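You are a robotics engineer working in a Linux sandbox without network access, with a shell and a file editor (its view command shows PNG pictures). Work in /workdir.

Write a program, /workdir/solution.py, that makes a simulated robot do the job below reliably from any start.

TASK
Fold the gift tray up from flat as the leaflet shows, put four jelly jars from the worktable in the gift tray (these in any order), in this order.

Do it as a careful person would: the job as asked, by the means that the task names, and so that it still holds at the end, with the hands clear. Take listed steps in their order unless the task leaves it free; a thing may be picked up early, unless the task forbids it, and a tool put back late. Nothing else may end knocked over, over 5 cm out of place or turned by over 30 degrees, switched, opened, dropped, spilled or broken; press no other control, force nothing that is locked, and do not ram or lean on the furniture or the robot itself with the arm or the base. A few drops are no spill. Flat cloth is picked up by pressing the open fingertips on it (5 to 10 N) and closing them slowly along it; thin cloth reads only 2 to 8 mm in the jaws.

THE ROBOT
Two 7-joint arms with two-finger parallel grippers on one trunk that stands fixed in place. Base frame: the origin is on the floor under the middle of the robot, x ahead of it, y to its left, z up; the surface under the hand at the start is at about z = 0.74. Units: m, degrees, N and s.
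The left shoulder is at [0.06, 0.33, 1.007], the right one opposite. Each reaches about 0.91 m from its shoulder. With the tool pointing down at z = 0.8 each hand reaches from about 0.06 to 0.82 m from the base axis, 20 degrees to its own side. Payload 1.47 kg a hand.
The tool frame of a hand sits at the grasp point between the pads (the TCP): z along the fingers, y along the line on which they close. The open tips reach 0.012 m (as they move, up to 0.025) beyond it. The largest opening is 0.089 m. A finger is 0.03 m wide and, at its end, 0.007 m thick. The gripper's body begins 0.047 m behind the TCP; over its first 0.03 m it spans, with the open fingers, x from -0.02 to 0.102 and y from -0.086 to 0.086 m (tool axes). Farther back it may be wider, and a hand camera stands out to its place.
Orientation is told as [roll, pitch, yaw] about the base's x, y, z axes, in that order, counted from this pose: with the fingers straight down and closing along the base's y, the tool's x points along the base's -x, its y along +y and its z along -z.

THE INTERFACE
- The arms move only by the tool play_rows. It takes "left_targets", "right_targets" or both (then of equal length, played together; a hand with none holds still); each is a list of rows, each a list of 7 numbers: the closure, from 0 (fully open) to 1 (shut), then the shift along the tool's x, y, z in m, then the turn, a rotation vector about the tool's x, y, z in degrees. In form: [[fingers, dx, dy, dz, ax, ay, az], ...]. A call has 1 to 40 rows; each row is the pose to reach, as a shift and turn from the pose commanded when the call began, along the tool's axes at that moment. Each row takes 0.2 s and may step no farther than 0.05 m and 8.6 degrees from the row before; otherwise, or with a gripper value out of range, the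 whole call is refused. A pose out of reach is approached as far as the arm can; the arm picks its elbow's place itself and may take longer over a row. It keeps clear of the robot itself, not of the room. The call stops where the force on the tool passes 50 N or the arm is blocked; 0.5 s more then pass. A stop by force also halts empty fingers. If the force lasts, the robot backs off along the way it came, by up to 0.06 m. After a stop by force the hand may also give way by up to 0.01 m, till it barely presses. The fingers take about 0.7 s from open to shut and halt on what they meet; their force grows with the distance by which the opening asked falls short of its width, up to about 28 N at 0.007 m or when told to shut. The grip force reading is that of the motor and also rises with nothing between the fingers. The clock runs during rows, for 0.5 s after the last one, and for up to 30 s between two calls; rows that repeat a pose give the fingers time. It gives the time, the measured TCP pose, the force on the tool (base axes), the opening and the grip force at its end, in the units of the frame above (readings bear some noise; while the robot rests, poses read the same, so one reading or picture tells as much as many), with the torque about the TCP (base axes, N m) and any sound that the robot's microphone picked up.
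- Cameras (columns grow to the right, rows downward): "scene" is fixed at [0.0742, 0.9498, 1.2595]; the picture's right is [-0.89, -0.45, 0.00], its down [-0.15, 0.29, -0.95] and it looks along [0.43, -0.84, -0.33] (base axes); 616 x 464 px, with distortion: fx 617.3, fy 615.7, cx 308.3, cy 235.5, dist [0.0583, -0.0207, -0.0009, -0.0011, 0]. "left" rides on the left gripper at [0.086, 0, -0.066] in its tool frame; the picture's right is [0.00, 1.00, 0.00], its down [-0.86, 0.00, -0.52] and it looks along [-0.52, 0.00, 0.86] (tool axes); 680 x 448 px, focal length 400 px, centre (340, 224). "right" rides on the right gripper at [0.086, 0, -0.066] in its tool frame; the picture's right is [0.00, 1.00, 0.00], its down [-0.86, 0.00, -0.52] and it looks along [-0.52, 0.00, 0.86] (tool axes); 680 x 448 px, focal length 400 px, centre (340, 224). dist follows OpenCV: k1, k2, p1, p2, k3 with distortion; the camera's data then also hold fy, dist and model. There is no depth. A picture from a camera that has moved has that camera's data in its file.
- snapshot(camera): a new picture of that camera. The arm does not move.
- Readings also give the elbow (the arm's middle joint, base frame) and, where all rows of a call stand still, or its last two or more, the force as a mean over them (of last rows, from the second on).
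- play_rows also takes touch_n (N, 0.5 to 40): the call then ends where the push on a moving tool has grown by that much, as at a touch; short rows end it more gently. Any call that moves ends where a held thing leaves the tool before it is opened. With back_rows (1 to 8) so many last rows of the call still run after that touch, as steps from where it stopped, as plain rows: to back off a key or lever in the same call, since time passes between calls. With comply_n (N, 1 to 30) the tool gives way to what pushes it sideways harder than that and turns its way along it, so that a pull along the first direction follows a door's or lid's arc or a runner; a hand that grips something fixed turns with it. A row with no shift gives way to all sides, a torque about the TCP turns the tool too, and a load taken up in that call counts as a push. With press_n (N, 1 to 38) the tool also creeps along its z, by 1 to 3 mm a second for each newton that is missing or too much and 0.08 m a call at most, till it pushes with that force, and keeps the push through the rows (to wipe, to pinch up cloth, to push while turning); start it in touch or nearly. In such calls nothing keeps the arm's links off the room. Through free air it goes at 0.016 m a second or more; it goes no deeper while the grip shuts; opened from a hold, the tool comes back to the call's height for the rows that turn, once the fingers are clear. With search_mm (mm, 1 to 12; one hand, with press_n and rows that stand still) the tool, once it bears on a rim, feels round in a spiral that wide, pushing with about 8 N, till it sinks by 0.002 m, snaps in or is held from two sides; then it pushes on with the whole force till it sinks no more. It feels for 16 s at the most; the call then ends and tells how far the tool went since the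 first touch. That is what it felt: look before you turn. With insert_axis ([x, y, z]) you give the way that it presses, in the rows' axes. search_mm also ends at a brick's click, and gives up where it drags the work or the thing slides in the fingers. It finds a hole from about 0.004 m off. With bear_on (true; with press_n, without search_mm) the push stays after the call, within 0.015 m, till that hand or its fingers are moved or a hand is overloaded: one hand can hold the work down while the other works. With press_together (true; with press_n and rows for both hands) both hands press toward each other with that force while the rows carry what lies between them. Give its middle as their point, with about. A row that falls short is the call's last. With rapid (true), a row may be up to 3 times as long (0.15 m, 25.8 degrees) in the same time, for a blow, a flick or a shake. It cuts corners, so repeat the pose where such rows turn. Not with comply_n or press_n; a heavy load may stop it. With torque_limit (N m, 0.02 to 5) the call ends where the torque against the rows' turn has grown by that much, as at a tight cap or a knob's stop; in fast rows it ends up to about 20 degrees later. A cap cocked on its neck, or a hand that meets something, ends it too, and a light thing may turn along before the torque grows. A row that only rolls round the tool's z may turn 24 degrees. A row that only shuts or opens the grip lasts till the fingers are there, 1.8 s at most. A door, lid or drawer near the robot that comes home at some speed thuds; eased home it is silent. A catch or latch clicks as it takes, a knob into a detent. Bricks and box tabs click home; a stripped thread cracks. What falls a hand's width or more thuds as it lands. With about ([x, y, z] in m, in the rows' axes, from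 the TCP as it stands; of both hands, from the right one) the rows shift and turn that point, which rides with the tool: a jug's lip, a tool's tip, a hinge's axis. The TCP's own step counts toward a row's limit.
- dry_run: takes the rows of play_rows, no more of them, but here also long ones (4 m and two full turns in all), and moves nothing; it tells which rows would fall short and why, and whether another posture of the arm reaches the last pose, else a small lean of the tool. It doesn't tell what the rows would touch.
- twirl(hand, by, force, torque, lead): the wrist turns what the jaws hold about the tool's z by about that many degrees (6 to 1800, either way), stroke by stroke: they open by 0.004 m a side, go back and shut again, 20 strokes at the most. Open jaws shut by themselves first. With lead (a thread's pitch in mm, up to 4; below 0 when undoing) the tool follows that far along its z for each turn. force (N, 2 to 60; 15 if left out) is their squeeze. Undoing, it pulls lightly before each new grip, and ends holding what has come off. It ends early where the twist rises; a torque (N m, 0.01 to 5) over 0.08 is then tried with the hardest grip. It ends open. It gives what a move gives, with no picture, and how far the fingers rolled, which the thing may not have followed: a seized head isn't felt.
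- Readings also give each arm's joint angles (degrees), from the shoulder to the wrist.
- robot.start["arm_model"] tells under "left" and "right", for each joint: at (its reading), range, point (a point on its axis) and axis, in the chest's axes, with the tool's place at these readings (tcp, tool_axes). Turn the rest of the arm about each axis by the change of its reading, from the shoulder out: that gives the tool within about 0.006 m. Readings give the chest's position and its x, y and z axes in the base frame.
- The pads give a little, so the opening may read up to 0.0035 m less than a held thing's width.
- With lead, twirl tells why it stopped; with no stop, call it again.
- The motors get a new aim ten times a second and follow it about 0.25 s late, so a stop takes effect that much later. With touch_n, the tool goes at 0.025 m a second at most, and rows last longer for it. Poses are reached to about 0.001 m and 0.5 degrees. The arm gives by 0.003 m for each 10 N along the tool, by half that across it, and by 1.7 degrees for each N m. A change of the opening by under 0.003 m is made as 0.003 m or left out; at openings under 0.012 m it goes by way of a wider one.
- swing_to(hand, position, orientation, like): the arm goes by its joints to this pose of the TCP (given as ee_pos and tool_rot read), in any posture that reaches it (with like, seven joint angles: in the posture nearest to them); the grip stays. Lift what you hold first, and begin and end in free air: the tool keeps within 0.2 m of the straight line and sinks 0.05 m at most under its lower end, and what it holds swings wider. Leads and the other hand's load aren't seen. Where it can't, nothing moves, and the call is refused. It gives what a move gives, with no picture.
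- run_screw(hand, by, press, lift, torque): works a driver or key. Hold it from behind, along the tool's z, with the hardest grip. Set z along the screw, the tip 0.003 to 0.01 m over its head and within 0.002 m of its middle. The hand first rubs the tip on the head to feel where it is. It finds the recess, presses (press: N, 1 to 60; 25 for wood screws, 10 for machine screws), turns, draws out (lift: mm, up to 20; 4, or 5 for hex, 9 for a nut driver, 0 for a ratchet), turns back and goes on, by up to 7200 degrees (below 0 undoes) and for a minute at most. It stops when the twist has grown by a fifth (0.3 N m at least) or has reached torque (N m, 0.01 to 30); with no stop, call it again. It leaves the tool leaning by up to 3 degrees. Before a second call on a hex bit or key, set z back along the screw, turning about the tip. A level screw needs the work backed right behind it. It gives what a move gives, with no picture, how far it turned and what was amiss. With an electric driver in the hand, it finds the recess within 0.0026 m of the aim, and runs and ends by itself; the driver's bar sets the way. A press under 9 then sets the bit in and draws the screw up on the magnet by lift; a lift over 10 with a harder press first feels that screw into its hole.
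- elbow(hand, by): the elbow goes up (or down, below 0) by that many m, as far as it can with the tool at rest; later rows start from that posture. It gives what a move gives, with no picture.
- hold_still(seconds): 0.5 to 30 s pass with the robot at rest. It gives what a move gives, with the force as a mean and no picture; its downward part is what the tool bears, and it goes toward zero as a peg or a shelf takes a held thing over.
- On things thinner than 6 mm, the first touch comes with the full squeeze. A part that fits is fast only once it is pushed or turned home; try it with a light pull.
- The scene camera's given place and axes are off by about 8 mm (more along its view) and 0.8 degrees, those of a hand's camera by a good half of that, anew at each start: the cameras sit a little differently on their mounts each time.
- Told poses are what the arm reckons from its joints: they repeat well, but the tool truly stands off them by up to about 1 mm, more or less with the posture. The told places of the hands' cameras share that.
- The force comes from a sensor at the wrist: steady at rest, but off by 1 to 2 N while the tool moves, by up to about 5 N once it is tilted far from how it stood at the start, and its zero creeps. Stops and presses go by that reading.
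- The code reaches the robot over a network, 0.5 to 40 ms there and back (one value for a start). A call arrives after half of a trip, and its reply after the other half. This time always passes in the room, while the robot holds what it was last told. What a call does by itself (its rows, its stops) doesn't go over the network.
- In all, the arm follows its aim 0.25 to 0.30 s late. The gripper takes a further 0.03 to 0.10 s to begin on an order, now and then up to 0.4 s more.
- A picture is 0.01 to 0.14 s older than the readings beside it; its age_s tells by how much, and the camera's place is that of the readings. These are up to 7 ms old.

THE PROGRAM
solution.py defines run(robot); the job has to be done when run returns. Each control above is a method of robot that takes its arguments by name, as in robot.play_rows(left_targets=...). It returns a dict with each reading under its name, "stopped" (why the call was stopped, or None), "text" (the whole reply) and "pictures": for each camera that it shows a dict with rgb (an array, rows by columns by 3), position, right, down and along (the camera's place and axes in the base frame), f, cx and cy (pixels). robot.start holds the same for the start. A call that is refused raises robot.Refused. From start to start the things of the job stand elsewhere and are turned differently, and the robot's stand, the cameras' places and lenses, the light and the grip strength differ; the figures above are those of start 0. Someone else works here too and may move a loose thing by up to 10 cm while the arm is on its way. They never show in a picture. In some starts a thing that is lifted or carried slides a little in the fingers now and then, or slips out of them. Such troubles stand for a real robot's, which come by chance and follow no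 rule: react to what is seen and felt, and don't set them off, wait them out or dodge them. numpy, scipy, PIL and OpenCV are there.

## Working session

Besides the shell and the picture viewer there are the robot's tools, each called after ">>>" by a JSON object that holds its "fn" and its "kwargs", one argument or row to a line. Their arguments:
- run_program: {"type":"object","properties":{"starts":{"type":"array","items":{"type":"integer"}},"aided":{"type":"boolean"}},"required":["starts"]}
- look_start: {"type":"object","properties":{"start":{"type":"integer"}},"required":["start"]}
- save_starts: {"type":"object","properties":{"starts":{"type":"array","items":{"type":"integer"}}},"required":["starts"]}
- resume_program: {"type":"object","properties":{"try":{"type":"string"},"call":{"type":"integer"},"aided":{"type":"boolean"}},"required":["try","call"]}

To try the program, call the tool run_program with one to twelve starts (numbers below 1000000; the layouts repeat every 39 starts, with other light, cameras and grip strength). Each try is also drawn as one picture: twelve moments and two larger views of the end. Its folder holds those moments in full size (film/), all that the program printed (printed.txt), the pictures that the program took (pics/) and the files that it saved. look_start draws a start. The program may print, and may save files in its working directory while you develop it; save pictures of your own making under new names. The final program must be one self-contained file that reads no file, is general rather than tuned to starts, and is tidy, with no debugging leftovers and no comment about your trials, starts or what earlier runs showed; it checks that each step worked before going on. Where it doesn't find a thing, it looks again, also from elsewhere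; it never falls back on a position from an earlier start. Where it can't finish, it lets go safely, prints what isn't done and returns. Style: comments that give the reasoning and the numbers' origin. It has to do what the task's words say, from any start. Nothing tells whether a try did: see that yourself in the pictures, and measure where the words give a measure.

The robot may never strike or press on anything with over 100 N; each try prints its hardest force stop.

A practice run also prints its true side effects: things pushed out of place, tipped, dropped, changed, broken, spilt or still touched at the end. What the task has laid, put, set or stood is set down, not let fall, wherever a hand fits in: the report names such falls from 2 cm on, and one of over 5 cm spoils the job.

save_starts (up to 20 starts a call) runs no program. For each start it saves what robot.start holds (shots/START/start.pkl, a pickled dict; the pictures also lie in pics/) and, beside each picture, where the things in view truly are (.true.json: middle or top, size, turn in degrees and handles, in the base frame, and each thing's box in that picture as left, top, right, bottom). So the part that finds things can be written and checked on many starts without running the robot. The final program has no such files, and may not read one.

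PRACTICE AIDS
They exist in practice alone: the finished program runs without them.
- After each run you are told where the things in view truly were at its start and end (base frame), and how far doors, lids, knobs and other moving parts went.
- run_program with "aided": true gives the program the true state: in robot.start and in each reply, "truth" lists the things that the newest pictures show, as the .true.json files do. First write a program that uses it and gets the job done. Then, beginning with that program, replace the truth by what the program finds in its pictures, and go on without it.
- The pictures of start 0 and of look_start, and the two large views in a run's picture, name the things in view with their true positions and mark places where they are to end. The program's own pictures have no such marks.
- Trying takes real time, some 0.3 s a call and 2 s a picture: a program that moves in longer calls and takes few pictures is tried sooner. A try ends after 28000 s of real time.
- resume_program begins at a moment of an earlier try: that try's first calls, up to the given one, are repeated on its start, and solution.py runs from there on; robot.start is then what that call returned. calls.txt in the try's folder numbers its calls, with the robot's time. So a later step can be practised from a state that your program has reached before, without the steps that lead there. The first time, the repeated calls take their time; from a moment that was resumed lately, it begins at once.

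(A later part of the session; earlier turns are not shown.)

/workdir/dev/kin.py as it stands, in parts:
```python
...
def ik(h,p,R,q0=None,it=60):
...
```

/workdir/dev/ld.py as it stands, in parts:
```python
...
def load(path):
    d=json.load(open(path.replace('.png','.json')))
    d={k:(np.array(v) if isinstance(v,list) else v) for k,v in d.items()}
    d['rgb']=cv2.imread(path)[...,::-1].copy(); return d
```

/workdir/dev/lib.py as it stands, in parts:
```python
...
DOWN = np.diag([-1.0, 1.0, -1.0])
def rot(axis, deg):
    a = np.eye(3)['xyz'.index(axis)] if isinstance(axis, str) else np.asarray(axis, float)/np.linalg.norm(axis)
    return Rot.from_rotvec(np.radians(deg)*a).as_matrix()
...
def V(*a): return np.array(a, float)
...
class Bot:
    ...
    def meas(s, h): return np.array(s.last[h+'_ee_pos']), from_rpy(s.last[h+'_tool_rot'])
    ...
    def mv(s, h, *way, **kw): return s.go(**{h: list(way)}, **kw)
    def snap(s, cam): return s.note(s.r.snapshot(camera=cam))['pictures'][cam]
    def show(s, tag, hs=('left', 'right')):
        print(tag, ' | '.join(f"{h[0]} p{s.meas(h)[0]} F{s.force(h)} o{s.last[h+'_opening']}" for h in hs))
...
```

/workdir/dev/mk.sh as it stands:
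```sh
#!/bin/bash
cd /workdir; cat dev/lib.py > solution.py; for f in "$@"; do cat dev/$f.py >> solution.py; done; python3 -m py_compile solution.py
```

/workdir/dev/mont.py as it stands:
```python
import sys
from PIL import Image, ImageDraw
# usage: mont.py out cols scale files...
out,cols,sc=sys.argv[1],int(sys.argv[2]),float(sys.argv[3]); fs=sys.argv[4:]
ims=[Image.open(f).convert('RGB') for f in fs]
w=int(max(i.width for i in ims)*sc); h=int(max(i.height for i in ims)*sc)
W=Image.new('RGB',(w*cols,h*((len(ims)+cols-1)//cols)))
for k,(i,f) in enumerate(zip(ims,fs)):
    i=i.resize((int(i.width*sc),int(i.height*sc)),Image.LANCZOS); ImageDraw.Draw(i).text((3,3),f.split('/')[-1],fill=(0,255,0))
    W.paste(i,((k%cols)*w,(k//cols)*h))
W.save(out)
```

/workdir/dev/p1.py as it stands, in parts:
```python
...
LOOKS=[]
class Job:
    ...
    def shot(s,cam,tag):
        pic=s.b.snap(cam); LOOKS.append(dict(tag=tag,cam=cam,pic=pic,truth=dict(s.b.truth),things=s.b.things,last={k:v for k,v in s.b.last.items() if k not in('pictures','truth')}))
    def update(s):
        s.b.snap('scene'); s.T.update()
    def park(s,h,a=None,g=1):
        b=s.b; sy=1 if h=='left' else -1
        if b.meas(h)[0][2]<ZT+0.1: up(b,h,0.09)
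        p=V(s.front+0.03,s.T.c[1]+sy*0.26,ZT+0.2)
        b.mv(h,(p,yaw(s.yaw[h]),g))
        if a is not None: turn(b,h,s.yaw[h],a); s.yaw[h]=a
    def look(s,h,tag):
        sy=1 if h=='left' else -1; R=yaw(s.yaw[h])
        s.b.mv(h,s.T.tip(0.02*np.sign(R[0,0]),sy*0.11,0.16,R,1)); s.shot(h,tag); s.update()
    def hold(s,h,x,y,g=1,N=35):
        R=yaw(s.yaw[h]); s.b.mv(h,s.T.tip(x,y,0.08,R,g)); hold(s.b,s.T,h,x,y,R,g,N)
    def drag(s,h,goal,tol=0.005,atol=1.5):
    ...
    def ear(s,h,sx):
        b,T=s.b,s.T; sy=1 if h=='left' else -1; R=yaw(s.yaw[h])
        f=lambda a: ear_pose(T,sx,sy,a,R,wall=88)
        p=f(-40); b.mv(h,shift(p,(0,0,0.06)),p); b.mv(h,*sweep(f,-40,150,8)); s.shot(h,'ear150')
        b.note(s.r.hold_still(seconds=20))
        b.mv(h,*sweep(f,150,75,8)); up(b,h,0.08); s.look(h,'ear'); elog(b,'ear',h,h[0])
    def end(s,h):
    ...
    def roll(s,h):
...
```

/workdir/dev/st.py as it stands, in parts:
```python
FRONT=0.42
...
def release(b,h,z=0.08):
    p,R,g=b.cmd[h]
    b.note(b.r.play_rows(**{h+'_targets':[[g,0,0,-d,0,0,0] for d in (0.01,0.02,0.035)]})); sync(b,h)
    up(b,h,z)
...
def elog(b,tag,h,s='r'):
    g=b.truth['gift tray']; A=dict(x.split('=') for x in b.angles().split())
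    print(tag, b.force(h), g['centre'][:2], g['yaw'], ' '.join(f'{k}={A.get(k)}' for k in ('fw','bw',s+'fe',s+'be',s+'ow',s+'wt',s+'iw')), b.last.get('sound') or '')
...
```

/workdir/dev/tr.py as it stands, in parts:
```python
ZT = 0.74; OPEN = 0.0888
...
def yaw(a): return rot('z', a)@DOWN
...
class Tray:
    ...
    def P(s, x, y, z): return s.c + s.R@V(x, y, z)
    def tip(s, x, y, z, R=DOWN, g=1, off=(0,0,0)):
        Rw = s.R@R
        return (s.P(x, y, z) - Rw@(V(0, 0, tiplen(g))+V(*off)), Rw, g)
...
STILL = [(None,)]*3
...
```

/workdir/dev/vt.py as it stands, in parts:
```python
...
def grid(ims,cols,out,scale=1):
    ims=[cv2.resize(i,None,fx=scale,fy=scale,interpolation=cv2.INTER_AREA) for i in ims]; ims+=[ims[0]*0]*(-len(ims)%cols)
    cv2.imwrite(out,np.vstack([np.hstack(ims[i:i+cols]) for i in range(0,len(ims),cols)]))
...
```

```bash
cd /workdir && cat dev/e15.py dev/kin.py; python3 - <<'E'
import json,pickle,numpy as np
np.set_printoptions(precision=3,suppress=True,linewidth=200)
for s in range(0,39):
    th={}
    for c in ('scene','left','right'):
        t=json.load(open(f'shots/{s}/pics/000_{c}.true.json'))
        t=t['things'] if isinstance(t,dict) else t
        for x in t: th[x['name']]=x
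    if s==0:
        for n,x in th.items():
            if 'now' not in x: print(n,{k:v for k,v in x.items() if k not in('name','box')})
    J=sorted([x['centre'][:2] for n,x in th.items() if 'jar' in n and 'centre' in x],key=lambda p:p[1])
    print(s,' '.join('%.2f,%.2f'%tuple(p) for p in J),'|',' | '.join('%s %.2f,%.2f y%.0f'%(n[:4],*x['centre'][:2],x['yaw']) for n,x in th.items() if 'leaflet' in n or n=='gift tray'))
E
```

```text
def run(robot):
    j=Job(robot); b=j.b; T=j.T; j.yaw=dict(left=180,right=0); h='right'; sy=-1; R0=yaw(0)
    def odd(): return [(k,v) for k,v in b.last.items() if not k.startswith(('left_','right_','chest','text','truth','pictures','right joints'))]
    R=rot('x',-35)@R0
    b.mv(h,T.tip(0.0,-0.07,0.09,yaw(0),1)); j.shot(h,'a')
    b.mv(h,T.tip(0,-0.1,0.08,R0,1),T.tip(0,-0.099,0.061,R0,1))
    for N in (3,6,10,15,22):
        b.mv(h,*STILL,press_n=N); b.snap(h); elog(b,N,h); print(odd(), b.meas(h)[0])
    release(b,h); b.snap(h); elog(b,'rest',h)
    b.mv(h,T.tip(-0.01,-0.06,0.065,R0,1)); j.shot(h,'a')
import pickle, numpy as np
exec(open('/workdir/dev/lib.py').read())
from scipy.optimize import least_squares
st=pickle.load(open('/workdir/shots/0/start.pkl','rb')); AM=st['arm_model']; CH=np.array(st['chest position'])
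def rod(a,t):
    K=np.array([[0,-a[2],a[1]],[a[2],0,-a[0]],[-a[1],a[0],0]]); return np.eye(3)+np.sin(t)*K+(1-np.cos(t))*K@K
def fk(h,q,full=False):
    m=AM[h]; R=np.eye(3); t=np.zeros(3); pts=[]; axs=[]
    for i in range(7):
        a=np.array(m['axis'][i]); a/=np.linalg.norm(a); p=np.array(m['point'][i])
        pts.append(R@p+t+CH); axs.append(R@a)
        Ri=rod(a,np.radians(q[i]-m['at'][i])); t=R@(p-Ri@p)+t; R=R@Ri
    P=R@np.array(m['tcp'])+t+CH; RR=R@np.array(m['tool_axes']).T
    return (P,RR,np.array(pts),np.array(axs)) if full else (P,RR)
def ik(h,p,R,q0=None,it=60):
    q=np.array(AM[h]['at'] if q0 is None else q0,float); lo,hi=np.array(AM[h]['range']).T
    for _ in range(it):
        P,RR,pts,axs=fk(h,q,True)
        e=np.r_[p-P,0.3*Rot.from_matrix(R@RR.T).as_rotvec()]
        if np.linalg.norm(e)<2e-4: break
        J=np.vstack([np.cross(axs,P-pts).T,0.3*axs.T])
        dq=np.degrees(J.T@np.linalg.solve(J@J.T+1e-4*np.eye(6),e)); dq*=min(1,12/np.abs(dq).max())
        q=np.clip(q+dq,lo,hi)
    return q,np.linalg.norm(e)
if __name__=='__main__':
    P,R,pts,axs=fk('left',AM['left']['at'],True)
    print('upper',np.linalg.norm(pts[3]-pts[0]),'fore',np.linalg.norm(pts[4]-pts[3]),'wrist',pts[4]-P)
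    for x in (0.4,0.5,0.55,0.6,0.65,0.7,0.75,0.8,0.85,0.9):
        out=[]
        for y in (0.2,0.0,-0.15):
            ok=[]
            for lean in range(-60,61,10):
                Rr=rot('y',lean)@DOWN; p=V(x,y,0.755)-Rr[:,2]*0.0246
                q,e=ik('left',p,Rr)
                if e<1e-3: ok.append(lean)
            out.append((y,(ok[0],ok[-1]) if ok else None))
        print(x,out)
gift tray {'centre': [0.564, -0.047, 0.741], 'size': [0.216, 0.133, 0.003], 'yaw': -91.0, 'tilt': 0, 'foot_top_z': [0.74, 0.743]}
jelly jar {'centre': [0.72, -0.071, 0.768], 'size': [0.043, 0.043, 0.056], 'yaw': -85.0, 'tilt': 0, 'foot_top_z': [0.74, 0.796]}
gift tray inside {'top': [0.568, -0.047, 0.743], 'size': [0.172, 0.106], 'yaw': -91.0}
0 0.72,-0.07 | gift 0.56,-0.05 y-91
1 0.70,0.04 | gift 0.49,-0.04 y-106
2 0.72,-0.20 | gift 0.55,0.04 y-106
3 0.73,0.11 | gift 0.58,0.10 y-94
4 0.79,0.09 | gift 0.57,-0.03 y63
5 0.77,-0.04 | gift 0.58,0.07 y-66
6 0.78,0.11 | gift 0.60,0.13 y-98
7 0.80,0.14 | gift 0.59,0.07 y-92 | chew 0.73,-0.42 y90
8 0.79,-0.14 | gift 0.60,-0.08 y-96 | chew 0.73,-0.52 y90
9 0.80,-0.20 | gift 0.61,-0.07 y72
10 0.84,0.06 | gift 0.58,0.06 y-77
11 0.78,-0.07 | gift 0.56,-0.03 y-87
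12 0.79,0.02 | gift 0.58,-0.06 y-56 | chew 0.73,-0.52 y90
13 0.73,-0.04 | gift 0.53,0.03 y-71
14 0.72,-0.17 | gift 0.54,0.09 y-109
15 0.81,0.00 | gift 0.60,0.11 y-115
16 0.80,0.10 | gift 0.57,0.06 y-92
17 0.82,0.15 | gift 0.60,0.17 y-116
18 0.78,0.09 | gift 0.59,0.09 y-129
19 0.74,-0.15 | gift 0.52,-0.03 y118
20 0.75,-0.10 | gift 0.52,-0.01 y75
21 0.89,0.21 | gift 0.62,0.13 y-94
22 0.83,-0.04 | gift 0.61,0.06 y-82
23 0.76,-0.09 | gift 0.52,-0.03 y-68 | chew 0.68,-0.52 y90
24 0.72,0.13 | gift 0.53,0.02 y-110
25 0.69,-0.08 | gift 0.53,0.01 y-94
26 0.77,-0.04 | gift 0.59,-0.10 y-84
27 0.71,0.03 | gift 0.50,-0.06 y-93
28 0.74,0.16 | gift 0.54,0.03 y-107 | chew 0.68,-0.47 y90
29 0.73,-0.01 | gift 0.51,-0.01 y-92
30 0.72,-0.04 | gift 0.49,-0.05 y-98 | chew 0.68,-0.47 y90
31 0.79,0.08 | gift 0.60,0.08 y104
32 0.75,0.07 | gift 0.50,-0.05 y71
33 0.88,0.07 | gift 0.64,0.19 y-105
34 0.70,-0.21 | gift 0.52,-0.14 y-114
35 0.72,0.22 | gift 0.52,0.01 y-90
36 0.81,0.18 | gift 0.60,0.20 y-104 | chew 0.68,-0.37 y90
37 0.73,-0.03 | gift 0.54,0.01 y-110
38 0.73,-0.17 | gift 0.54,-0.01 y103 | chew 0.68,-0.52 y90
```

View /workdir/start0/pics/000_scene.png

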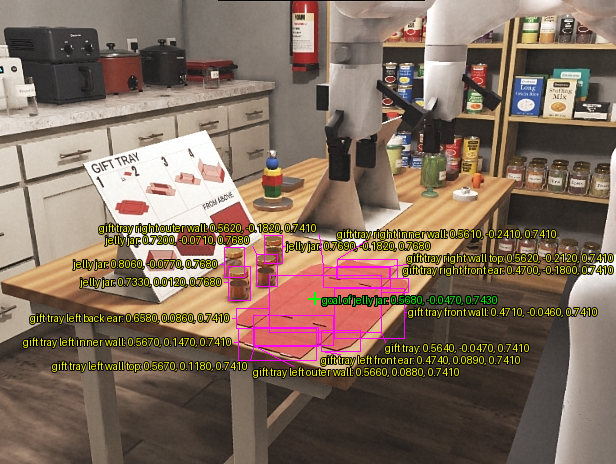

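```bash
cd /workdir && python3 - <<'E'
import json,pickle,numpy as np
exec(open('dev/lib.py').read())
for s in range(0,39):
    J=[]
    for c in ('scene','left','right'):
        t=json.load(open(f'shots/{s}/pics/000_{c}.true.json'))
        t=t['things'] if isinstance(t,dict) else t
        for x in t:
            if 'jelly jar'==x['name'] and not any(np.allclose(x['centre'][:2],p,atol=.005) for p in J): J.append(x['centre'][:2])
    J=np.array(sorted(J,key=lambda p:p[1])); d=np.linalg.norm(J[:,None]-J[None],axis=2)+np.eye(len(J))
    st=pickle.load(open(f'shots/{s}/start.pkl','rb'))
    print(s,' '.join('%.2f,%.2f'%tuple(p) for p in J),'min %.3f'%d.min(), 'L',np.round(st['left_ee_pos'],2),'R',np.round(st['right_ee_pos'],2)) if s%2==0 or d.min()<0.07 else None
E
```

```text
0 0.77,-0.18 0.81,-0.08 0.72,-0.07 0.73,0.01 min 0.084 L [0.45 0.11 1.05] R [ 0.41 -0.21  1.04]
1 0.69,-0.10 0.70,-0.03 0.70,0.04 0.69,0.15 min 0.069 L [0.43 0.18 1.05] R [ 0.42 -0.19  1.07]
2 0.72,-0.20 0.78,-0.10 0.73,-0.01 0.74,0.09 min 0.093 L [0.42 0.2  1.08] R [ 0.43 -0.17  1.07]
4 0.74,-0.11 0.81,0.02 0.79,0.09 0.74,0.19 min 0.073 L [0.44 0.15 1.  ] R [ 0.44 -0.14  1.02]
6 0.78,-0.03 0.79,0.04 0.78,0.11 0.79,0.18 min 0.070 L [0.4  0.24 1.04] R [ 0.44 -0.15  1.06]
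8 0.79,-0.14 0.83,-0.05 0.78,0.02 0.81,0.09 min 0.074 L [0.38 0.1  1.07] R [ 0.59 -0.25  0.99]
9 0.80,-0.20 0.77,-0.07 0.78,-0.01 0.78,0.10 min 0.070 L [0.43 0.18 1.06] R [ 0.41 -0.22  1.06]
10 0.77,-0.05 0.84,0.06 0.79,0.14 0.82,0.23 min 0.092 L [0.56 0.32 1.  ] R [ 0.44 -0.15  1.02]
12 0.77,-0.21 0.78,-0.07 0.79,0.02 0.77,0.09 min 0.071 L [0.43 0.18 1.03] R [ 0.54 -0.3   0.98]
14 0.72,-0.17 0.73,-0.05 0.73,0.04 0.72,0.15 min 0.087 L [0.42 0.2  1.03] R [ 0.43 -0.16  1.02]
16 0.84,-0.09 0.80,0.00 0.80,0.10 0.79,0.18 min 0.079 L [0.42 0.19 1.03] R [ 0.43 -0.18  1.03]
17 0.81,-0.02 0.82,0.08 0.82,0.15 0.80,0.23 min 0.067 L [0.42 0.31 1.02] R [ 0.46 -0.05  1.  ]
18 0.77,-0.12 0.78,0.02 0.78,0.09 0.77,0.19 min 0.074 L [0.49 0.22 0.98] R [ 0.44 -0.14  1.03]
20 0.75,-0.10 0.78,-0.04 0.75,0.03 0.78,0.12 min 0.069 L [0.57 0.19 0.98] R [ 0.41 -0.21  1.04]
22 0.77,-0.11 0.83,-0.04 0.82,0.04 0.75,0.14 min 0.070 L [0.42 0.2  1.06] R [ 0.54 -0.21  0.98]
24 0.72,-0.08 0.74,0.02 0.72,0.13 0.73,0.22 min 0.091 L [0.47 0.28 1.03] R [ 0.44 -0.15  1.02]
26 0.78,-0.12 0.77,-0.04 0.75,0.03 0.71,0.11 min 0.066 L [0.43 0.16 1.05] R [ 0.42 -0.2   1.03]
28 0.74,-0.12 0.73,-0.04 0.74,0.04 0.74,0.16 min 0.077 L [0.43 0.18 1.06] R [ 0.52 -0.24  0.99]
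30 0.74,-0.15 0.72,-0.04 0.72,0.04 0.70,0.12 min 0.078 L [0.43 0.16 1.06] R [ 0.58 -0.3   1.  ]
31 0.80,-0.17 0.80,-0.10 0.79,-0.01 0.79,0.08 min 0.066 L [0.43 0.17 1.06] R [ 0.41 -0.22  1.05]
32 0.73,-0.11 0.72,-0.04 0.75,0.07 0.70,0.17 min 0.076 L [0.43 0.17 0.99] R [ 0.44 -0.24  1.01]
34 0.70,-0.21 0.73,-0.14 0.73,-0.04 0.73,0.03 min 0.071 L [0.44 0.14 1.  ] R [ 0.41 -0.21  1.05]
36 0.80,-0.01 0.76,0.06 0.74,0.15 0.81,0.18 min 0.068 L [0.4  0.24 1.08] R [ 0.45 -0.1   1.03]
38 0.73,-0.17 0.72,-0.10 0.69,-0.02 0.73,0.07 min 0.076 L [0.38 0.1  1.07] R [ 0.48 -0.29  0.98]
```

```bash
cd /workdir && python3 dev/mont.py dev/m0.png 3 0.75 shots/21/pics/000_scene.png shots/34/pics/000_scene.png shots/36/pics/000_scene.png shots/21/pics/000_left.png shots/34/pics/000_right.png shots/36/pics/000_left.png
```

```text
(no output)
```

View /workdir/dev/m0.png

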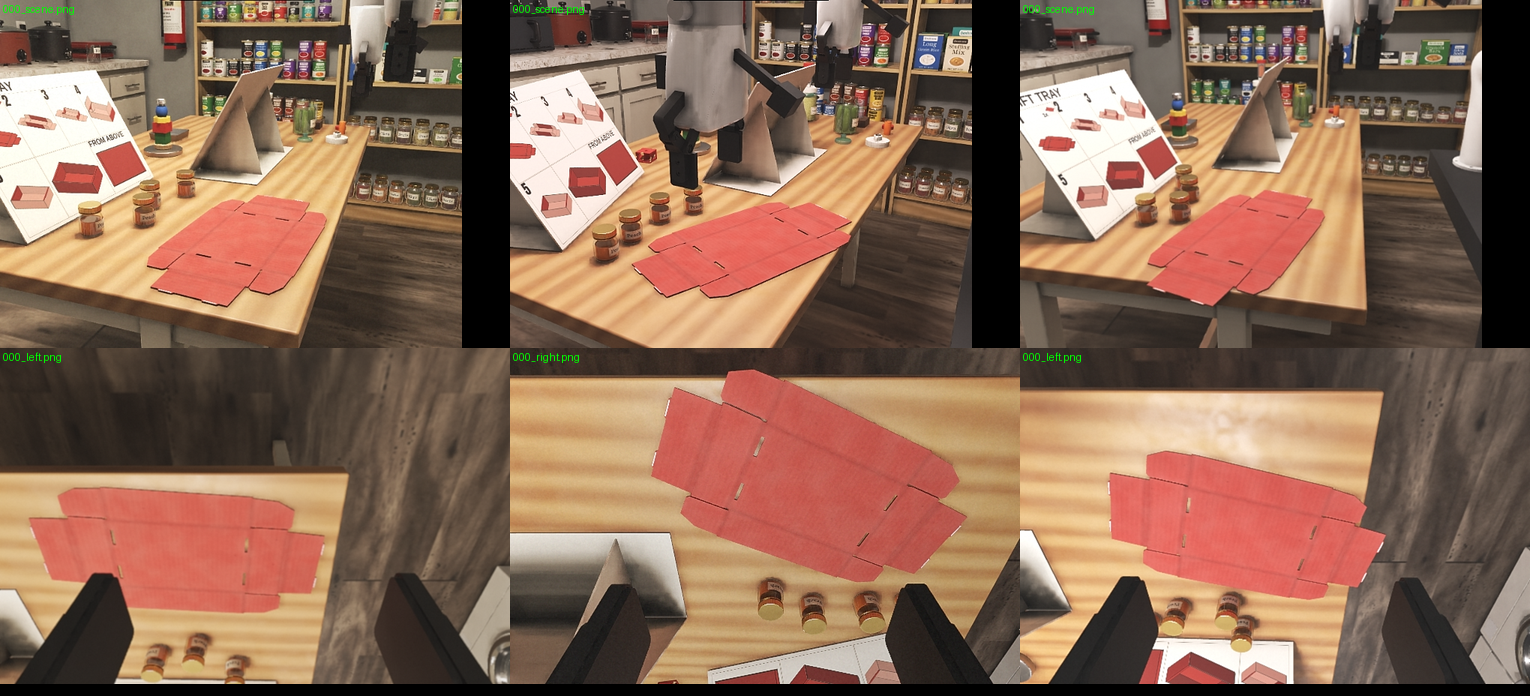

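```bash
cd /workdir
cat > dev/e16.py <<'E'
def click(j,h):
    b,T=j.b,j.T; sy=1 if h=='left' else -1; R0=yaw(j.yaw[h])
    b.mv(h,T.tip(0,sy*0.1,0.08,R0,1),T.tip(0,sy*0.1,0.061,R0,1))
    rep=b.mv(h,*STILL,*STILL,press_n=15); print('heard',rep.get('heard'),b.meas(h)[0]); release(b,h); j.look(h,'clicked'); elog(b,'clicked',h,h[0])
def jars(j):
    j.b.snap('scene'); return sorted([V(*x['centre']) for x in j.b.things if x['name']=='jelly jar'],key=lambda p:p[0])
def run(robot):
    j=Job(robot); b=j.b; T=j.T; j.yaw=dict(left=180,right=0)
    try:
        click(j,'right')
        release(b,'left'); j.park('left',0); j.park('right',-180); j.update(); j.hold('right',0.005,-0.06)
        j.look('left','preear'); j.ear('left',1); j.ear('left',-1)
        j.park('left'); release(b,'right'); j.drag('right',V(FRONT+0.028,0,ZT),0.004,1.2); j.hold('right',0.005,-0.06)
        j.end('left'); j.roll('left'); click(j,'left')
        j.park('left',180); release(b,'right'); j.drag('right',V(FRONT+0.12,0,ZT),0.01,2); j.look('right','done'); j.park('right')
        print(jars(j))
    finally: pickle.dump(LOOKS,open('looks.pkl','wb'))
E
dev/mk.sh tr st p1 e16
cat > dev/reach.py <<'E'
exec(open('/workdir/dev/kin.py').read().split("if __name__")[0])
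q0,_=ik('left',V(.5,.15,.92),rot('z',90)@DOWN); q0,_=ik('left',V(.5,.15,.92),rot('z',179)@DOWN,q0)
for y in (0.24,0.1,0.0,-0.1,-0.2):
    for x in (0.7,0.75,0.8,0.85,0.9,0.95):
        out=[]
        for az in (0,-15,-30):
            ok=[l for l in range(15,61,5) if all(ik('left',V(x,y,z),rot('z',az)@rot('y',-l)@rot('z',180)@DOWN,q0,100)[1]<1e-3 for z in (.786,.87))]
            out.append(ok[0] if ok else None)
        print(out,end=' ')
    print(y)
E
python3 dev/reach.py
```

```text
[15, 15, 15] [15, 15, 15] [15, 15, 15] [20, 20, 25] [35, 35, 40] [None, None, None] 0.24
[15, 15, 15] [15, 15, 15] [15, 15, 15] [30, 30, 30] [50, 50, 50] [None, None, None] 0.1
[15, 15, 15] [15, 15, 15] [25, 25, 25] [45, 40, 40] [None, None, None] [None, None, None] 0.0
[20, 15, 15] [30, 25, 25] [50, 40, 40] [None, None, None] [None, None, None] [None, None, None] -0.1
[45, 35, 30] [None, 55, 50] [None, None, None] [None, None, None] [None, None, None] [None, None, None] -0.2
```

>>> {"fn": "resume_program", "kwargs": {
  "try": "024_start0",
  "call": 156,
  "aided": true
}}

```text
start 0: the program ran to its end; ended at 494 s after 120 calls; force stops 0; side effects: none; picture: runs/026_start0/film.png
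truly, at the start (base frame, m): gift tray middle [0.564, -0.047, 0.741], turned -91.0 degrees; jelly jar middle [0.733, 0.012, 0.768], turned -73.0 degrees; gift tray inside top [0.568, -0.047, 0.743], turned -91.0 degrees; jelly jar middle [0.806, -0.077, 0.768], turned -88.0 degrees; jelly jar middle [0.769, -0.182, 0.768], turned -62.0 degrees; jelly jar middle [0.72, -0.071, 0.768], turned -85.0 degrees; gift tray right front ear middle [0.47, -0.18, 0.741], turned to 0.0 degrees (shut 90.0, open 0.0); gift tray left front ear middle [0.474, 0.089, 0.741], turned to 0.0 degrees (shut 90.0, open 0.0); gift tray left wall top middle [0.567, 0.118, 0.741], turned to 0.0 degrees (shut 90.0, open 0.0); gift tray left outer wall middle [0.566, 0.088, 0.741], turned to 0.0 degrees (shut 90.0, open 0.0); gift tray right wall top middle [0.562, -0.212, 0.741], turned to 0.0 degrees (shut 90.0, open 0.0); gift tray left inner wall middle [0.567, 0.147, 0.741], turned to 0.0 degrees (shut 90.0, open 0.0); gift tray right inner wall middle [0.561, -0.241, 0.741], turned to 0.0 degrees (shut 90.0, open 0.0); gift tray right outer wall middle [0.562, -0.182, 0.741], turned to 0.0 degrees (shut 90.0, open 0.0); gift tray front wall middle [0.471, -0.046, 0.741], turned to 0.0 degrees (shut 90.0, open 0.0); gift tray left back ear middle [0.658, 0.086, 0.741], turned to 0.0 degrees (shut 90.0, open 0.0)
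truly, at the end (base frame, m): gift tray middle [0.531, 0.002, 0.741], turned -90.0 degrees; jelly jar middle [0.733, 0.012, 0.768], turned -73.0 degrees; gift tray inside top [0.535, 0.002, 0.743], turned -90.0 degrees; jelly jar middle [0.806, -0.077, 0.768], turned -88.0 degrees; jelly jar middle [0.769, -0.182, 0.768], turned -62.0 degrees; jelly jar middle [0.72, -0.071, 0.768], turned -85.0 degrees; gift tray left wall top middle [0.53, 0.107, 0.795], turned to 90.3 degrees (shut 90.0, open 0.0); gift tray right wall top middle [0.531, -0.103, 0.794], turned to 91.4 degrees (shut 90.0, open 0.0); gift tray left front ear middle [0.493, 0.107, 0.767], turned to 89.6 degrees (shut 90.0, open 0.0); gift tray left outer wall middle [0.53, 0.11, 0.768], turned to 89.5 degrees (shut 90.0, open 0.0); gift tray right outer wall middle [0.531, -0.107, 0.768], turned to 89.5 degrees (shut 90.0, open 0.0); gift tray left inner wall middle [0.53, 0.103, 0.768], turned to 88.9 degrees (shut 90.0, open 0.0); gift tray right inner wall middle [0.531, -0.1, 0.768], turned to 87.8 degrees (shut 90.0, open 0.0); gift tray front wall middle [0.464, 0.002, 0.768], turned to 89.4 degrees (shut 90.0, open 0.0); gift tray back wall middle [0.597, 0.002, 0.768], turned to 89.4 degrees (shut 90.0, open 0.0); chew tower leaflet middle [0.731, -0.57, 0.873], turned 90.0 degrees
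truly, parts that move: gift tray right front ear turns from 90 (shut) to 0 (open) degrees: 0 at the start, 0 to 90.1 on the way, 89.6 at the end; gift tray left front ear turns from 90 (shut) to 0 (open) degrees: 0 at the start, -30.4 to 150.6 on the way, 89.6 at the end; gift tray left wall top turns from 90 (shut) to 0 (open) degrees: 0 at the start, 0 to 98.6 on the way, 90.3 at the end; gift tray left outer wall turns from 90 (shut) to 0 (open) degrees: 0 at the start, 0 to 90.5 on the way, 89.5 at the end; gift tray right wall top turns from 90 (shut) to 0 (open) degrees: 0 at the start, 0 to 91.4 on the way, 91.4 at the end; gift tray left inner wall turns from 90 (shut) to 0 (open) degrees: 0 at the start, 0 to 103.3 on the way, 88.9 at the end; gift tray right inner wall turns from 90 (shut) to 0 (open) degrees: 0 at the start, 0 to 99.5 on the way, 87.8 at the end; gift tray right outer wall turns from 90 (shut) to 0 (open) degrees: 0 at the start, 0 to 90.5 on the way, 89.5 at the end
89 bw=89 lfe=90 lbe=90 low=0 lwt=-0 liw=-0 
drag [0.446, 0.002, 0.741] -90.0 0 bw=89 fw=89 lbe=90 lfe=90 liw=-0 low=0 lwt=-0 rfe=90 riw=88 row=90 rwt=91
hold [-11.8  -8.7  36.5] -> [-4.6 -3.7 35. ] [ 0.7  0.4 -0.5]
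overhang 0.03299999999999995
92 [-0.1  1.1  0.6] [0.447, 0.002] -90.0 fw=89 bw=89 lfe=90 lbe=90 low=86 lwt=6 liw=6 
130 [0.5 2.3 2.2] [0.447, 0.002] -90.0 fw=89 bw=89 lfe=90 lbe=90 low=90 lwt=26 liw=13 
160 [0.  0.8 2.9] [0.447, 0.002] -90.0 fw=89 bw=89 lfe=90 lbe=90 low=90 lwt=57 liw=13 
180 [1.  0.1 2.5] [0.447, 0.002] -90.0 fw=89 bw=89 lfe=90 lbe=90 low=90 lwt=80 liw=12 
rest [-0.2  0.2  0.1] [0.447, 0.003] -90.0 fw=89 bw=89 lfe=90 lbe=90 low=52 lwt=47 liw=1 
b 0.0556 0 False [0.  0.5 1. ] [0.447, 0.003] -90.0 fw=89 bw=89 lfe=90 lbe=90 low=83 lwt=66 liw=4 
c 0.0516 0 False [0.4 0.4 1.1] [0.447, 0.003] -90.0 fw=89 bw=89 lfe=90 lbe=90 low=85 lwt=75 liw=6 
d 0.0468 0 False [-0.8  0.3  1.6] [0.447, 0.003] -90.0 fw=89 bw=89 lfe=90 lbe=90 low=86 lwt=87 liw=8 
e 0.0432 0 False [-1.   1.2  4.2] [0.447, 0.003] -90.0 fw=89 bw=89 lfe=90 lbe=90 low=85 lwt=94 liw=16 
f 0.0413 0 False [0.1 0.2 2. ] [0.447, 0.003] -90.0 fw=89 bw=89 lfe=90 lbe=90 low=88 lwt=96 liw=27 
g 0.0364 1 False [-0.7 -0.5  3.4] [0.447, 0.003] -90.0 fw=89 bw=89 lfe=90 lbe=90 low=88 lwt=99 liw=38 
h 0.0300 1 False [ 0.7 -1.4  2.6] [0.447, 0.003] -90.0 fw=89 bw=89 lfe=90 lbe=90 low=89 lwt=99 liw=52 
i 0.0232 3 False [ 0.  -2.4  1.9] [0.447, 0.003] -90.0 fw=89 bw=89 lfe=90 lbe=90 low=89 lwt=98 liw=61 
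j 0.0208 16 False [ 1.6 -6.4  0.6] [0.447, 0.003] -90.0 fw=89 bw=89 lfe=90 lbe=90 low=89 lwt=90 liw=73 
k 0.0156 26 False [-2.2 -3.   7.6] [0.447, 0.003] -90.0 fw=89 bw=89 lfe=90 lbe=90 low=89 lwt=74 liw=98 
l 0.0092 28 False [-1.9 -0.8  4.2] [0.447, 0.003] -90.0 fw=89 bw=89 lfe=90 lbe=90 low=90 lwt=77 liw=103 
open 0.0264 0 False [-0.1  0.4  0.1] [0.447, 0.003] -90.0 fw=89 bw=89 lfe=90 lbe=90 low=90 lwt=79 liw=100 
rest [0.  0.6 0. ] [0.447, 0.003] -90.0 fw=89 bw=89 lfe=90 lbe=90 low=90 lwt=80 liw=99 
heard click, click [0.447  0.1017 0.8193]
clicked [-0.5  0.4 -0.1] [0.447, 0.003] -90.0 fw=89 bw=89 lfe=90 lbe=90 low=90 lwt=90 liw=89 
drag [0.443, 0.0, 0.741] -90.0 0 bw=89 fw=89 lbe=90 lfe=90 liw=89 low=90 lwt=90 rbe=90 rfe=90 riw=88 row=90 rwt=91
drag [0.531, 0.002, 0.741] -90.0 0 bw=89 fw=89 lbe=90 lfe=90 liw=89 low=90 lwt=90 rbe=90 rfe=90 riw=88 row=90 rwt=91
[array([ 0.72 , -0.071,  0.768]), array([0.733, 0.012, 0.768]), array([ 0.769, -0.182,  0.768]), array([ 0.806, -0.077,  0.768])]
```

```bash
cd /workdir
tail -5 runs/026_start0/calls.txt | cut -c1-200; wc -l runs/026_start0/calls.txt; head -30 runs/026_start0/printed.txt | cut -c1-200
```

```text
272 491.1 s play_rows
273 491.2 s snapshot
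274 491.2 s snapshot
275 493.5 s play_rows
276 493.5 s snapshot
276 runs/026_start0/calls.txt
heard click, click [ 0.45   -0.0981  0.819 ]
clicked [-0.2  0.2 -0.2] [0.452, 0.0] -90.0 fw=88 bw=89 rfe=90 rbe=None row=90 rwt=91 riw=88 
hold [-11.1  -7.8  33.9] -> [-2.3 -2.3 32. ] [ 1.8  1.  -0.4]
ear [-0.5  0.6  0. ] [0.45, 0.004] -90.0 fw=88 bw=89 lfe=-30 lbe=90 low=0 lwt=-0 liw=-0 
ear [-0.4  0.5  0.1] [0.45, 0.004] -90.0 fw=89 bw=89 lfe=90 lbe=90 low=0 lwt=-0 liw=-0 
drag [0.446, 0.002, 0.741] -90.0 0 bw=89 fw=89 lbe=90 lfe=90 liw=-0 low=0 lwt=-0 rfe=90 riw=88 row=90 rwt=91
hold [-11.8  -8.7  36.5] -> [-4.6 -3.7 35. ] [ 0.7  0.4 -0.5]
overhang 0.03299999999999995
92 [-0.1  1.1  0.6] [0.447, 0.002] -90.0 fw=89 bw=89 lfe=90 lbe=90 low=86 lwt=6 liw=6 
130 [0.5 2.3 2.2] [0.447, 0.002] -90.0 fw=89 bw=89 lfe=90 lbe=90 low=90 lwt=26 liw=13 
160 [0.  0.8 2.9] [0.447, 0.002] -90.0 fw=89 bw=89 lfe=90 lbe=90 low=90 lwt=57 liw=13 
180 [1.  0.1 2.5] [0.447, 0.002] -90.0 fw=89 bw=89 lfe=90 lbe=90 low=90 lwt=80 liw=12 
rest [-0.2  0.2  0.1] [0.447, 0.003] -90.0 fw=89 bw=89 lfe=90 lbe=90 low=52 lwt=47 liw=1 
b 0.0556 0 False [0.  0.5 1. ] [0.447, 0.003] -90.0 fw=89 bw=89 lfe=90 lbe=90 low=83 lwt=66 liw=4 
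c 0.0516 0 False [0.4 0.4 1.1] [0.447, 0.003] -90.0 fw=89 bw=89 lfe=90 lbe=90 low=85 lwt=75 liw=6 
d 0.0468 0 False [-0.8  0.3  1.6] [0.447, 0.003] -90.0 fw=89 bw=89 lfe=90 lbe=90 low=86 lwt=87 liw=8 
e 0.0432 0 False [-1.   1.2  4.2] [0.447, 0.003] -90.0 fw=89 bw=89 lfe=90 lbe=90 low=85 lwt=94 liw=16 
f 0.0413 0 False [0.1 0.2 2. ] [0.447, 0.003] -90.0 fw=89 bw=89 lfe=90 lbe=90 low=88 lwt=96 liw=27 
g 0.0364 1 False [-0.7 -0.5  3.4] [0.447, 0.003] -90.0 fw=89 bw=89 lfe=90 lbe=90 low=88 lwt=99 liw=38 
h 0.0300 1 False [ 0.7 -1.4  2.6] [0.447, 0.003] -90.0 fw=89 bw=89 lfe=90 lbe=90 low=89 lwt=99 liw=52 
i 0.0232 3 False [ 0.  -2.4  1.9] [0.447, 0.003] -90.0 fw=89 bw=89 lfe=90 lbe=90 low=89 lwt=98 liw=61 
j 0.0208 16 False [ 1.6 -6.4  0.6] [0.447, 0.003] -90.0 fw=89 bw=89 lfe=90 lbe=90 low=89 lwt=90 liw=73 
k 0.0156 26 False [-2.2 -3.   7.6] [0.447, 0.003] -90.0 fw=89 bw=89 lfe=90 lbe=90 low=89 lwt=74 liw=98 
l 0.0092 28 False [-1.9 -0.8  4.2] [0.447, 0.003] -90.0 fw=89 bw=89 lfe=90 lbe=90 low=90 lwt=77 liw=103 
open 0.0264 0 False [-0.1  0.4  0.1] [0.447, 0.003] -90.0 fw=89 bw=89 lfe=90 lbe=90 low=90 lwt=79 liw=100 
rest [0.  0.6 0. ] [0.447, 0.003] -90.0 fw=89 bw=89 lfe=90 lbe=90 low=90 lwt=80 liw=99 
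heard click, click [0.447  0.1017 0.8193]
clicked [-0.5  0.4 -0.1] [0.447, 0.003] -90.0 fw=89 bw=89 lfe=90 lbe=90 low=90 lwt=90 liw=89 
drag [0.443, 0.0, 0.741] -90.0 0 bw=89 fw=89 lbe=90 lfe=90 liw=89 low=90 lwt=90 rbe=90 rfe=90 riw=88 row=90 rwt=91
drag [0.531, 0.002, 0.741] -90.0 0 bw=89 fw=89 lbe=90 lfe=90 liw=89 low=90 lwt=90 rbe=90 rfe=90 riw=88 row=90 rwt=91
```

View /workdir/runs/026_start0/film.png

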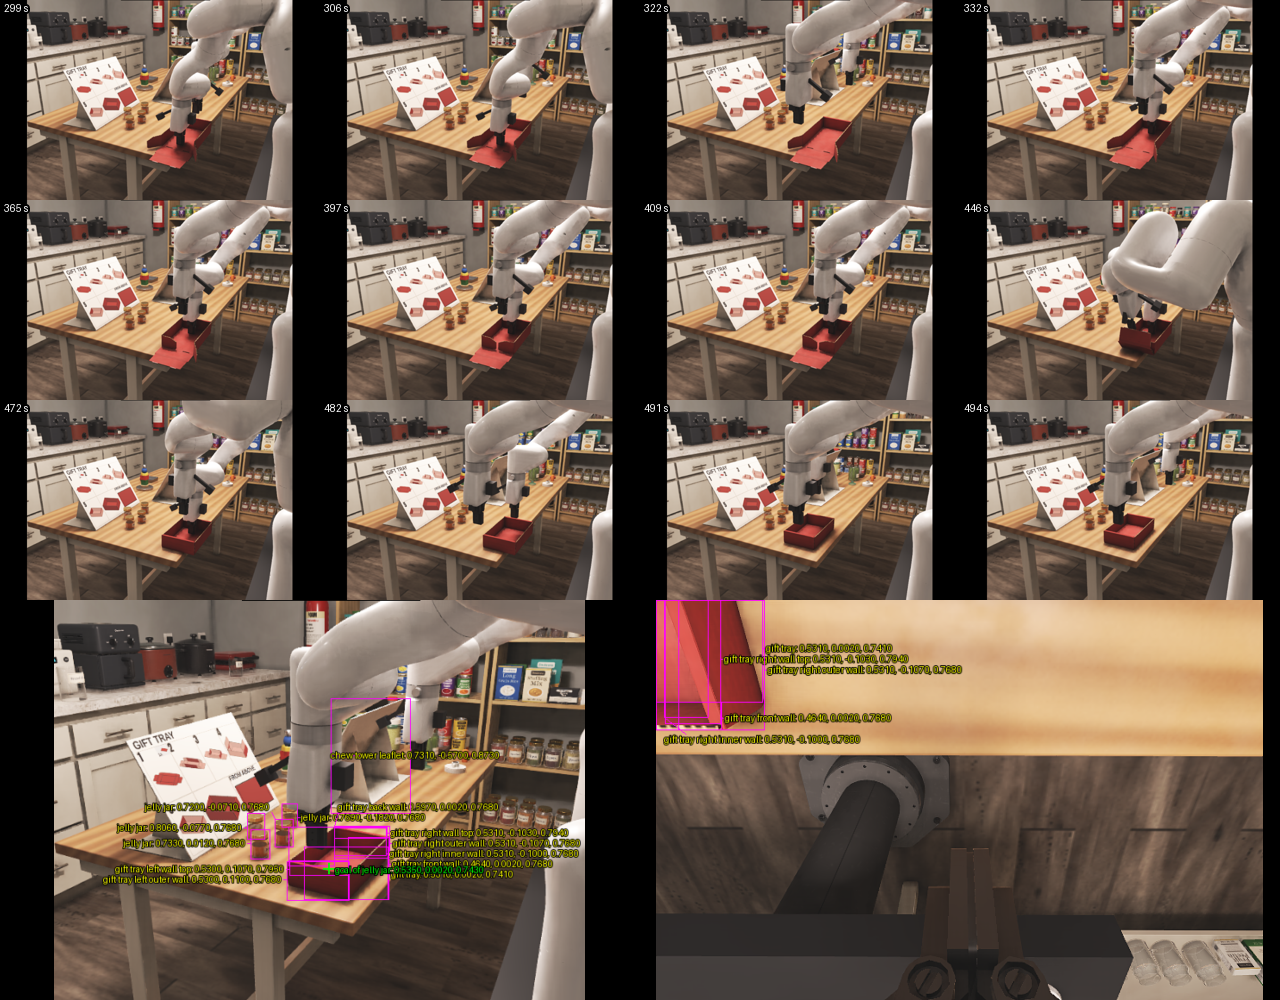

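```bash
cd /workdir && cat > dev/e17.py <<'E'
def jars(j):
    j.b.snap('scene'); return sorted([V(*x['centre']) for x in j.b.things if x['name']=='jelly jar'],key=lambda p:p[0])
def leaning(az,lean): return rot('z',az)@rot('y',-lean)@yaw(180)
def run(robot):
    j=Job(robot); b=j.b; T=j.T; j.yaw=dict(left=180,right=-180)
    try:
        J=jars(j); spots=[(0.0255,0.043),(0.0255,-0.043),(-0.0255,0.043),(-0.0255,-0.043)]
        for h in ('left','right'):
            sy=1 if h=='left' else -1
            b.mv(h,(V(0.58,sy*0.1,0.98),leaning(0,25),0)); j.shot(h,'overview'); 
            b.mv(h,(V(0.62,sy*0.1,0.95),leaning(0,35),0)); j.shot(h,'overview'); 
            b.mv(h,(V(0.5,sy*0.28,0.95),leaning(0,20),0))
        for p,(X,Y) in zip(J,spots):
            h='left' if p[1]>0 else 'right'; sy=1 if h=='left' else -1; R=leaning(0,28); g=1-0.058/OPEN
            q=V(p[0],p[1],ZT+0.046)
            b.mv(h,(q+V(-0.05,0,0.11),R,0)); j.shot(h,'pre')
            b.mv(h,(q+V(-0.01,0,0.06),R,g)); j.shot(h,'pre2')
            b.mv(h,(q,R,g),touch_n=8); j.shot(h,'at'); b.mv(h,(None,None,1),(None,)); b.show('grip',(h,)); print(b.last[h+'_finger_force'])
            b.mv(h,(q+V(0,0,0.085),),(None,),(None,)); j.shot(h,'held'); b.show('lifted',(h,))
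            t=T.P(X,Y,0.049)
            b.mv(h,(t+V(0,0,0.082),)); j.shot(h,'over'); b.mv(h,(t+V(0,0,0.015),)); 
            rep=b.mv(h,(t+V(0,0,-0.006),),touch_n=5,step=0.003); b.show('down',(h,)); print(rep['stopped'],b.meas(h)[0]-t)
            b.mv(h,(None,None,g),(None,)); b.mv(h,(t+V(0,0,0.09),)); j.shot(h,'placed'); b.mv(h,(V(0.5,sy*0.28,0.95),))
        print(jars(j))
    finally: pickle.dump(LOOKS,open('looks.pkl','wb'))
E
dev/mk.sh tr st p1 e17
```

```text
(no output)
```

>>> {"fn": "resume_program", "kwargs": {
  "try": "026_start0",
  "call": 275,
  "aided": true
}}

```text
start 0: the program ran to its end; ended at 586 s after 81 calls; force stops 0; side effects: none; picture: runs/027_start0/film.png
truly, at the start (base frame, m): gift tray middle [0.564, -0.047, 0.741], turned -91.0 degrees; jelly jar middle [0.733, 0.012, 0.768], turned -73.0 degrees; gift tray inside top [0.568, -0.047, 0.743], turned -91.0 degrees; jelly jar middle [0.806, -0.077, 0.768], turned -88.0 degrees; jelly jar middle [0.769, -0.182, 0.768], turned -62.0 degrees; jelly jar middle [0.72, -0.071, 0.768], turned -85.0 degrees; gift tray right front ear middle [0.47, -0.18, 0.741], turned to 0.0 degrees (shut 90.0, open 0.0); gift tray left front ear middle [0.474, 0.089, 0.741], turned to 0.0 degrees (shut 90.0, open 0.0); gift tray left wall top middle [0.567, 0.118, 0.741], turned to 0.0 degrees (shut 90.0, open 0.0); gift tray left outer wall middle [0.566, 0.088, 0.741], turned to 0.0 degrees (shut 90.0, open 0.0); gift tray right wall top middle [0.562, -0.212, 0.741], turned to 0.0 degrees (shut 90.0, open 0.0); gift tray left inner wall middle [0.567, 0.147, 0.741], turned to 0.0 degrees (shut 90.0, open 0.0); gift tray right inner wall middle [0.561, -0.241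, 0.741], turned to 0.0 degrees (shut 90.0, open 0.0); gift tray right outer wall middle [0.562, -0.182, 0.741], turned to 0.0 degrees (shut 90.0, open 0.0); gift tray front wall middle [0.471, -0.046, 0.741], turned to 0.0 degrees (shut 90.0, open 0.0); gift tray left back ear middle [0.658, 0.086, 0.741], turned to 0.0 degrees (shut 90.0, open 0.0)
truly, at the end (base frame, m): gift tray middle [0.531, 0.002, 0.741], turned -90.0 degrees; jelly jar middle [0.558, 0.045, 0.771], turned -85.0 degrees; gift tray inside top [0.535, 0.002, 0.743], turned -90.0 degrees; jelly jar middle [0.558, -0.042, 0.771], turned -73.0 degrees; jelly jar middle [0.506, 0.045, 0.771], turned -62.0 degrees; jelly jar middle [0.506, -0.043, 0.771], turned -88.0 degrees; gift tray left wall top middle [0.53, 0.107, 0.795], turned to 90.3 degrees (shut 90.0, open 0.0); gift tray right wall top middle [0.531, -0.103, 0.794], turned to 91.4 degrees (shut 90.0, open 0.0); gift tray left outer wall middle [0.53, 0.11, 0.768], turned to 89.5 degrees (shut 90.0, open 0.0); gift tray right outer wall middle [0.531, -0.107, 0.768], turned to 89.5 degrees (shut 90.0, open 0.0); gift tray left inner wall middle [0.53, 0.103, 0.768], turned to 88.9 degrees (shut 90.0, open 0.0); gift tray right inner wall middle [0.531, -0.1, 0.768], turned to 87.8 degrees (shut 90.0, open 0.0); gift tray left back ear middle [0.568, 0.107, 0.767], turned to 89.6 degrees (shut 90.0, open 0.0); gift tray right back ear middle [0.568, -0.103, 0.767], turned to 89.6 degrees (shut 90.0, open 0.0); gift tray front wall middle [0.464, 0.002, 0.768], turned to 89.4 degrees (shut 90.0, open 0.0); gift tray back wall middle [0.597, 0.002, 0.768], turned to 89.4 degrees (shut 90.0, open 0.0)
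truly, parts that move: gift tray right front ear turns from 90 (shut) to 0 (open) degrees: 0 at the start, 0 to 90.1 on the way, 89.6 at the end; gift tray left front ear turns from 90 (shut) to 0 (open) degrees: 0 at the start, -30.4 to 150.6 on the way, 89.6 at the end; gift tray left wall top turns from 90 (shut) to 0 (open) degrees: 0 at the start, 0 to 98.6 on the way, 90.3 at the end; gift tray left outer wall turns from 90 (shut) to 0 (open) degrees: 0 at the start, 0 to 90.5 on the way, 89.5 at the end; gift tray right wall top turns from 90 (shut) to 0 (open) degrees: 0 at the start, 0 to 91.4 on the way, 91.4 at the end; gift tray left inner wall turns from 90 (shut) to 0 (open) degrees: 0 at the start, 0 to 103.3 on the way, 88.9 at the end; gift tray right inner wall turns from 90 (shut) to 0 (open) degrees: 0 at the start, 0 to 99.5 on the way, 87.8 at the end; gift tray right outer wall turns from 90 (shut) to 0 (open) degrees: 0 at the start, 0 to 90.5 on the way, 89.5 at the end
grip r p[ 0.718  -0.0698  0.7865] F[-0.1 -0.2  0.6] o0.0396
27.4
lifted r p[ 0.7183 -0.0704  0.8716] F[-0.1 -0.4 -0.7] o0.0396
down r p[0.5551 0.0458 0.7892] F[-0.2 -0.1  0.8] o0.0396
stopped in row 7 (right hand): the force on the tool changed by as much as was asked; the commanded pose now lies on the row's line, as far along as the tool got [-0.0014  0.0008  0.0002]
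grip l p[0.7317 0.0103 0.7885] F[-0.4  0.6 -0.1] o0.0396
28.1
lifted l p[0.7319 0.0103 0.8737] F[-0.6  0.4 -1.1] o0.0396
down l p[ 0.5562 -0.0413  0.7912] F[-0.6  0.4  0.4] o0.0396
stopped in row 7 (left hand): the force on the tool changed by as much as was asked; the commanded pose now lies on the row's line, as far along as the tool got [-0.0003 -0.0003  0.0022]
grip r p[ 0.7686 -0.1819  0.7868] F[0.8 0.4 2.4] o0.0396
27.9
lifted r p[ 0.7686 -0.1822  0.8713] F[ 0.1 -0.3 -0.6] o0.0396
down r p[0.5053 0.0459 0.7895] F[-0.6 -0.4  0.9] o0.0396
stopped in row 7 (right hand): the force on the tool changed by as much as was asked; the commanded pose now lies on the row's line, as far along as the tool got [-0.0002  0.0009  0.0005]
grip r p[ 0.8053 -0.0785  0.7865] F[-0.1 -0.3  0.5] o0.04
27.6
lifted r p[ 0.8051 -0.0783  0.8716] F[ 0.  -0.1 -0.7] o0.04
down r p[ 0.5053 -0.0419  0.7892] F[ 0.  -0.5  0.9] o0.04
stopped in row 7 (right hand): the force on the tool changed by as much as was asked; the commanded pose now lies on the row's line, as far along as the tool got [-0.0002 -0.0009  0.0002]
[array([0.506, 0.045, 0.771]), array([ 0.506, -0.043,  0.771]), array([0.558, 0.045, 0.771]), array([ 0.558, -0.042,  0.771])]
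```

```bash
cd /workdir
python3 - <<'E'
exec(open('dev/vt.py').read())
L=pickle.load(open('runs/027_start0/looks.pkl','rb'))
print([(i,l['tag'],l['cam']) for i,l in enumerate(L)][:12])
grid([L[i]['pic']['rgb'][...,::-1] for i in (0,3,4,5,7,27)],2,'dev/a.png')
E
```

```text
[(0, 'overview', 'left'), (1, 'overview', 'left'), (2, 'overview', 'right'), (3, 'overview', 'right'), (4, 'pre', 'right'), (5, 'pre2', 'right'), (6, 'at', 'right'), (7, 'held', 'right'), (8, 'over', 'right'), (9, 'placed', 'right'), (10, 'pre', 'left'), (11, 'pre2', 'left')]
```

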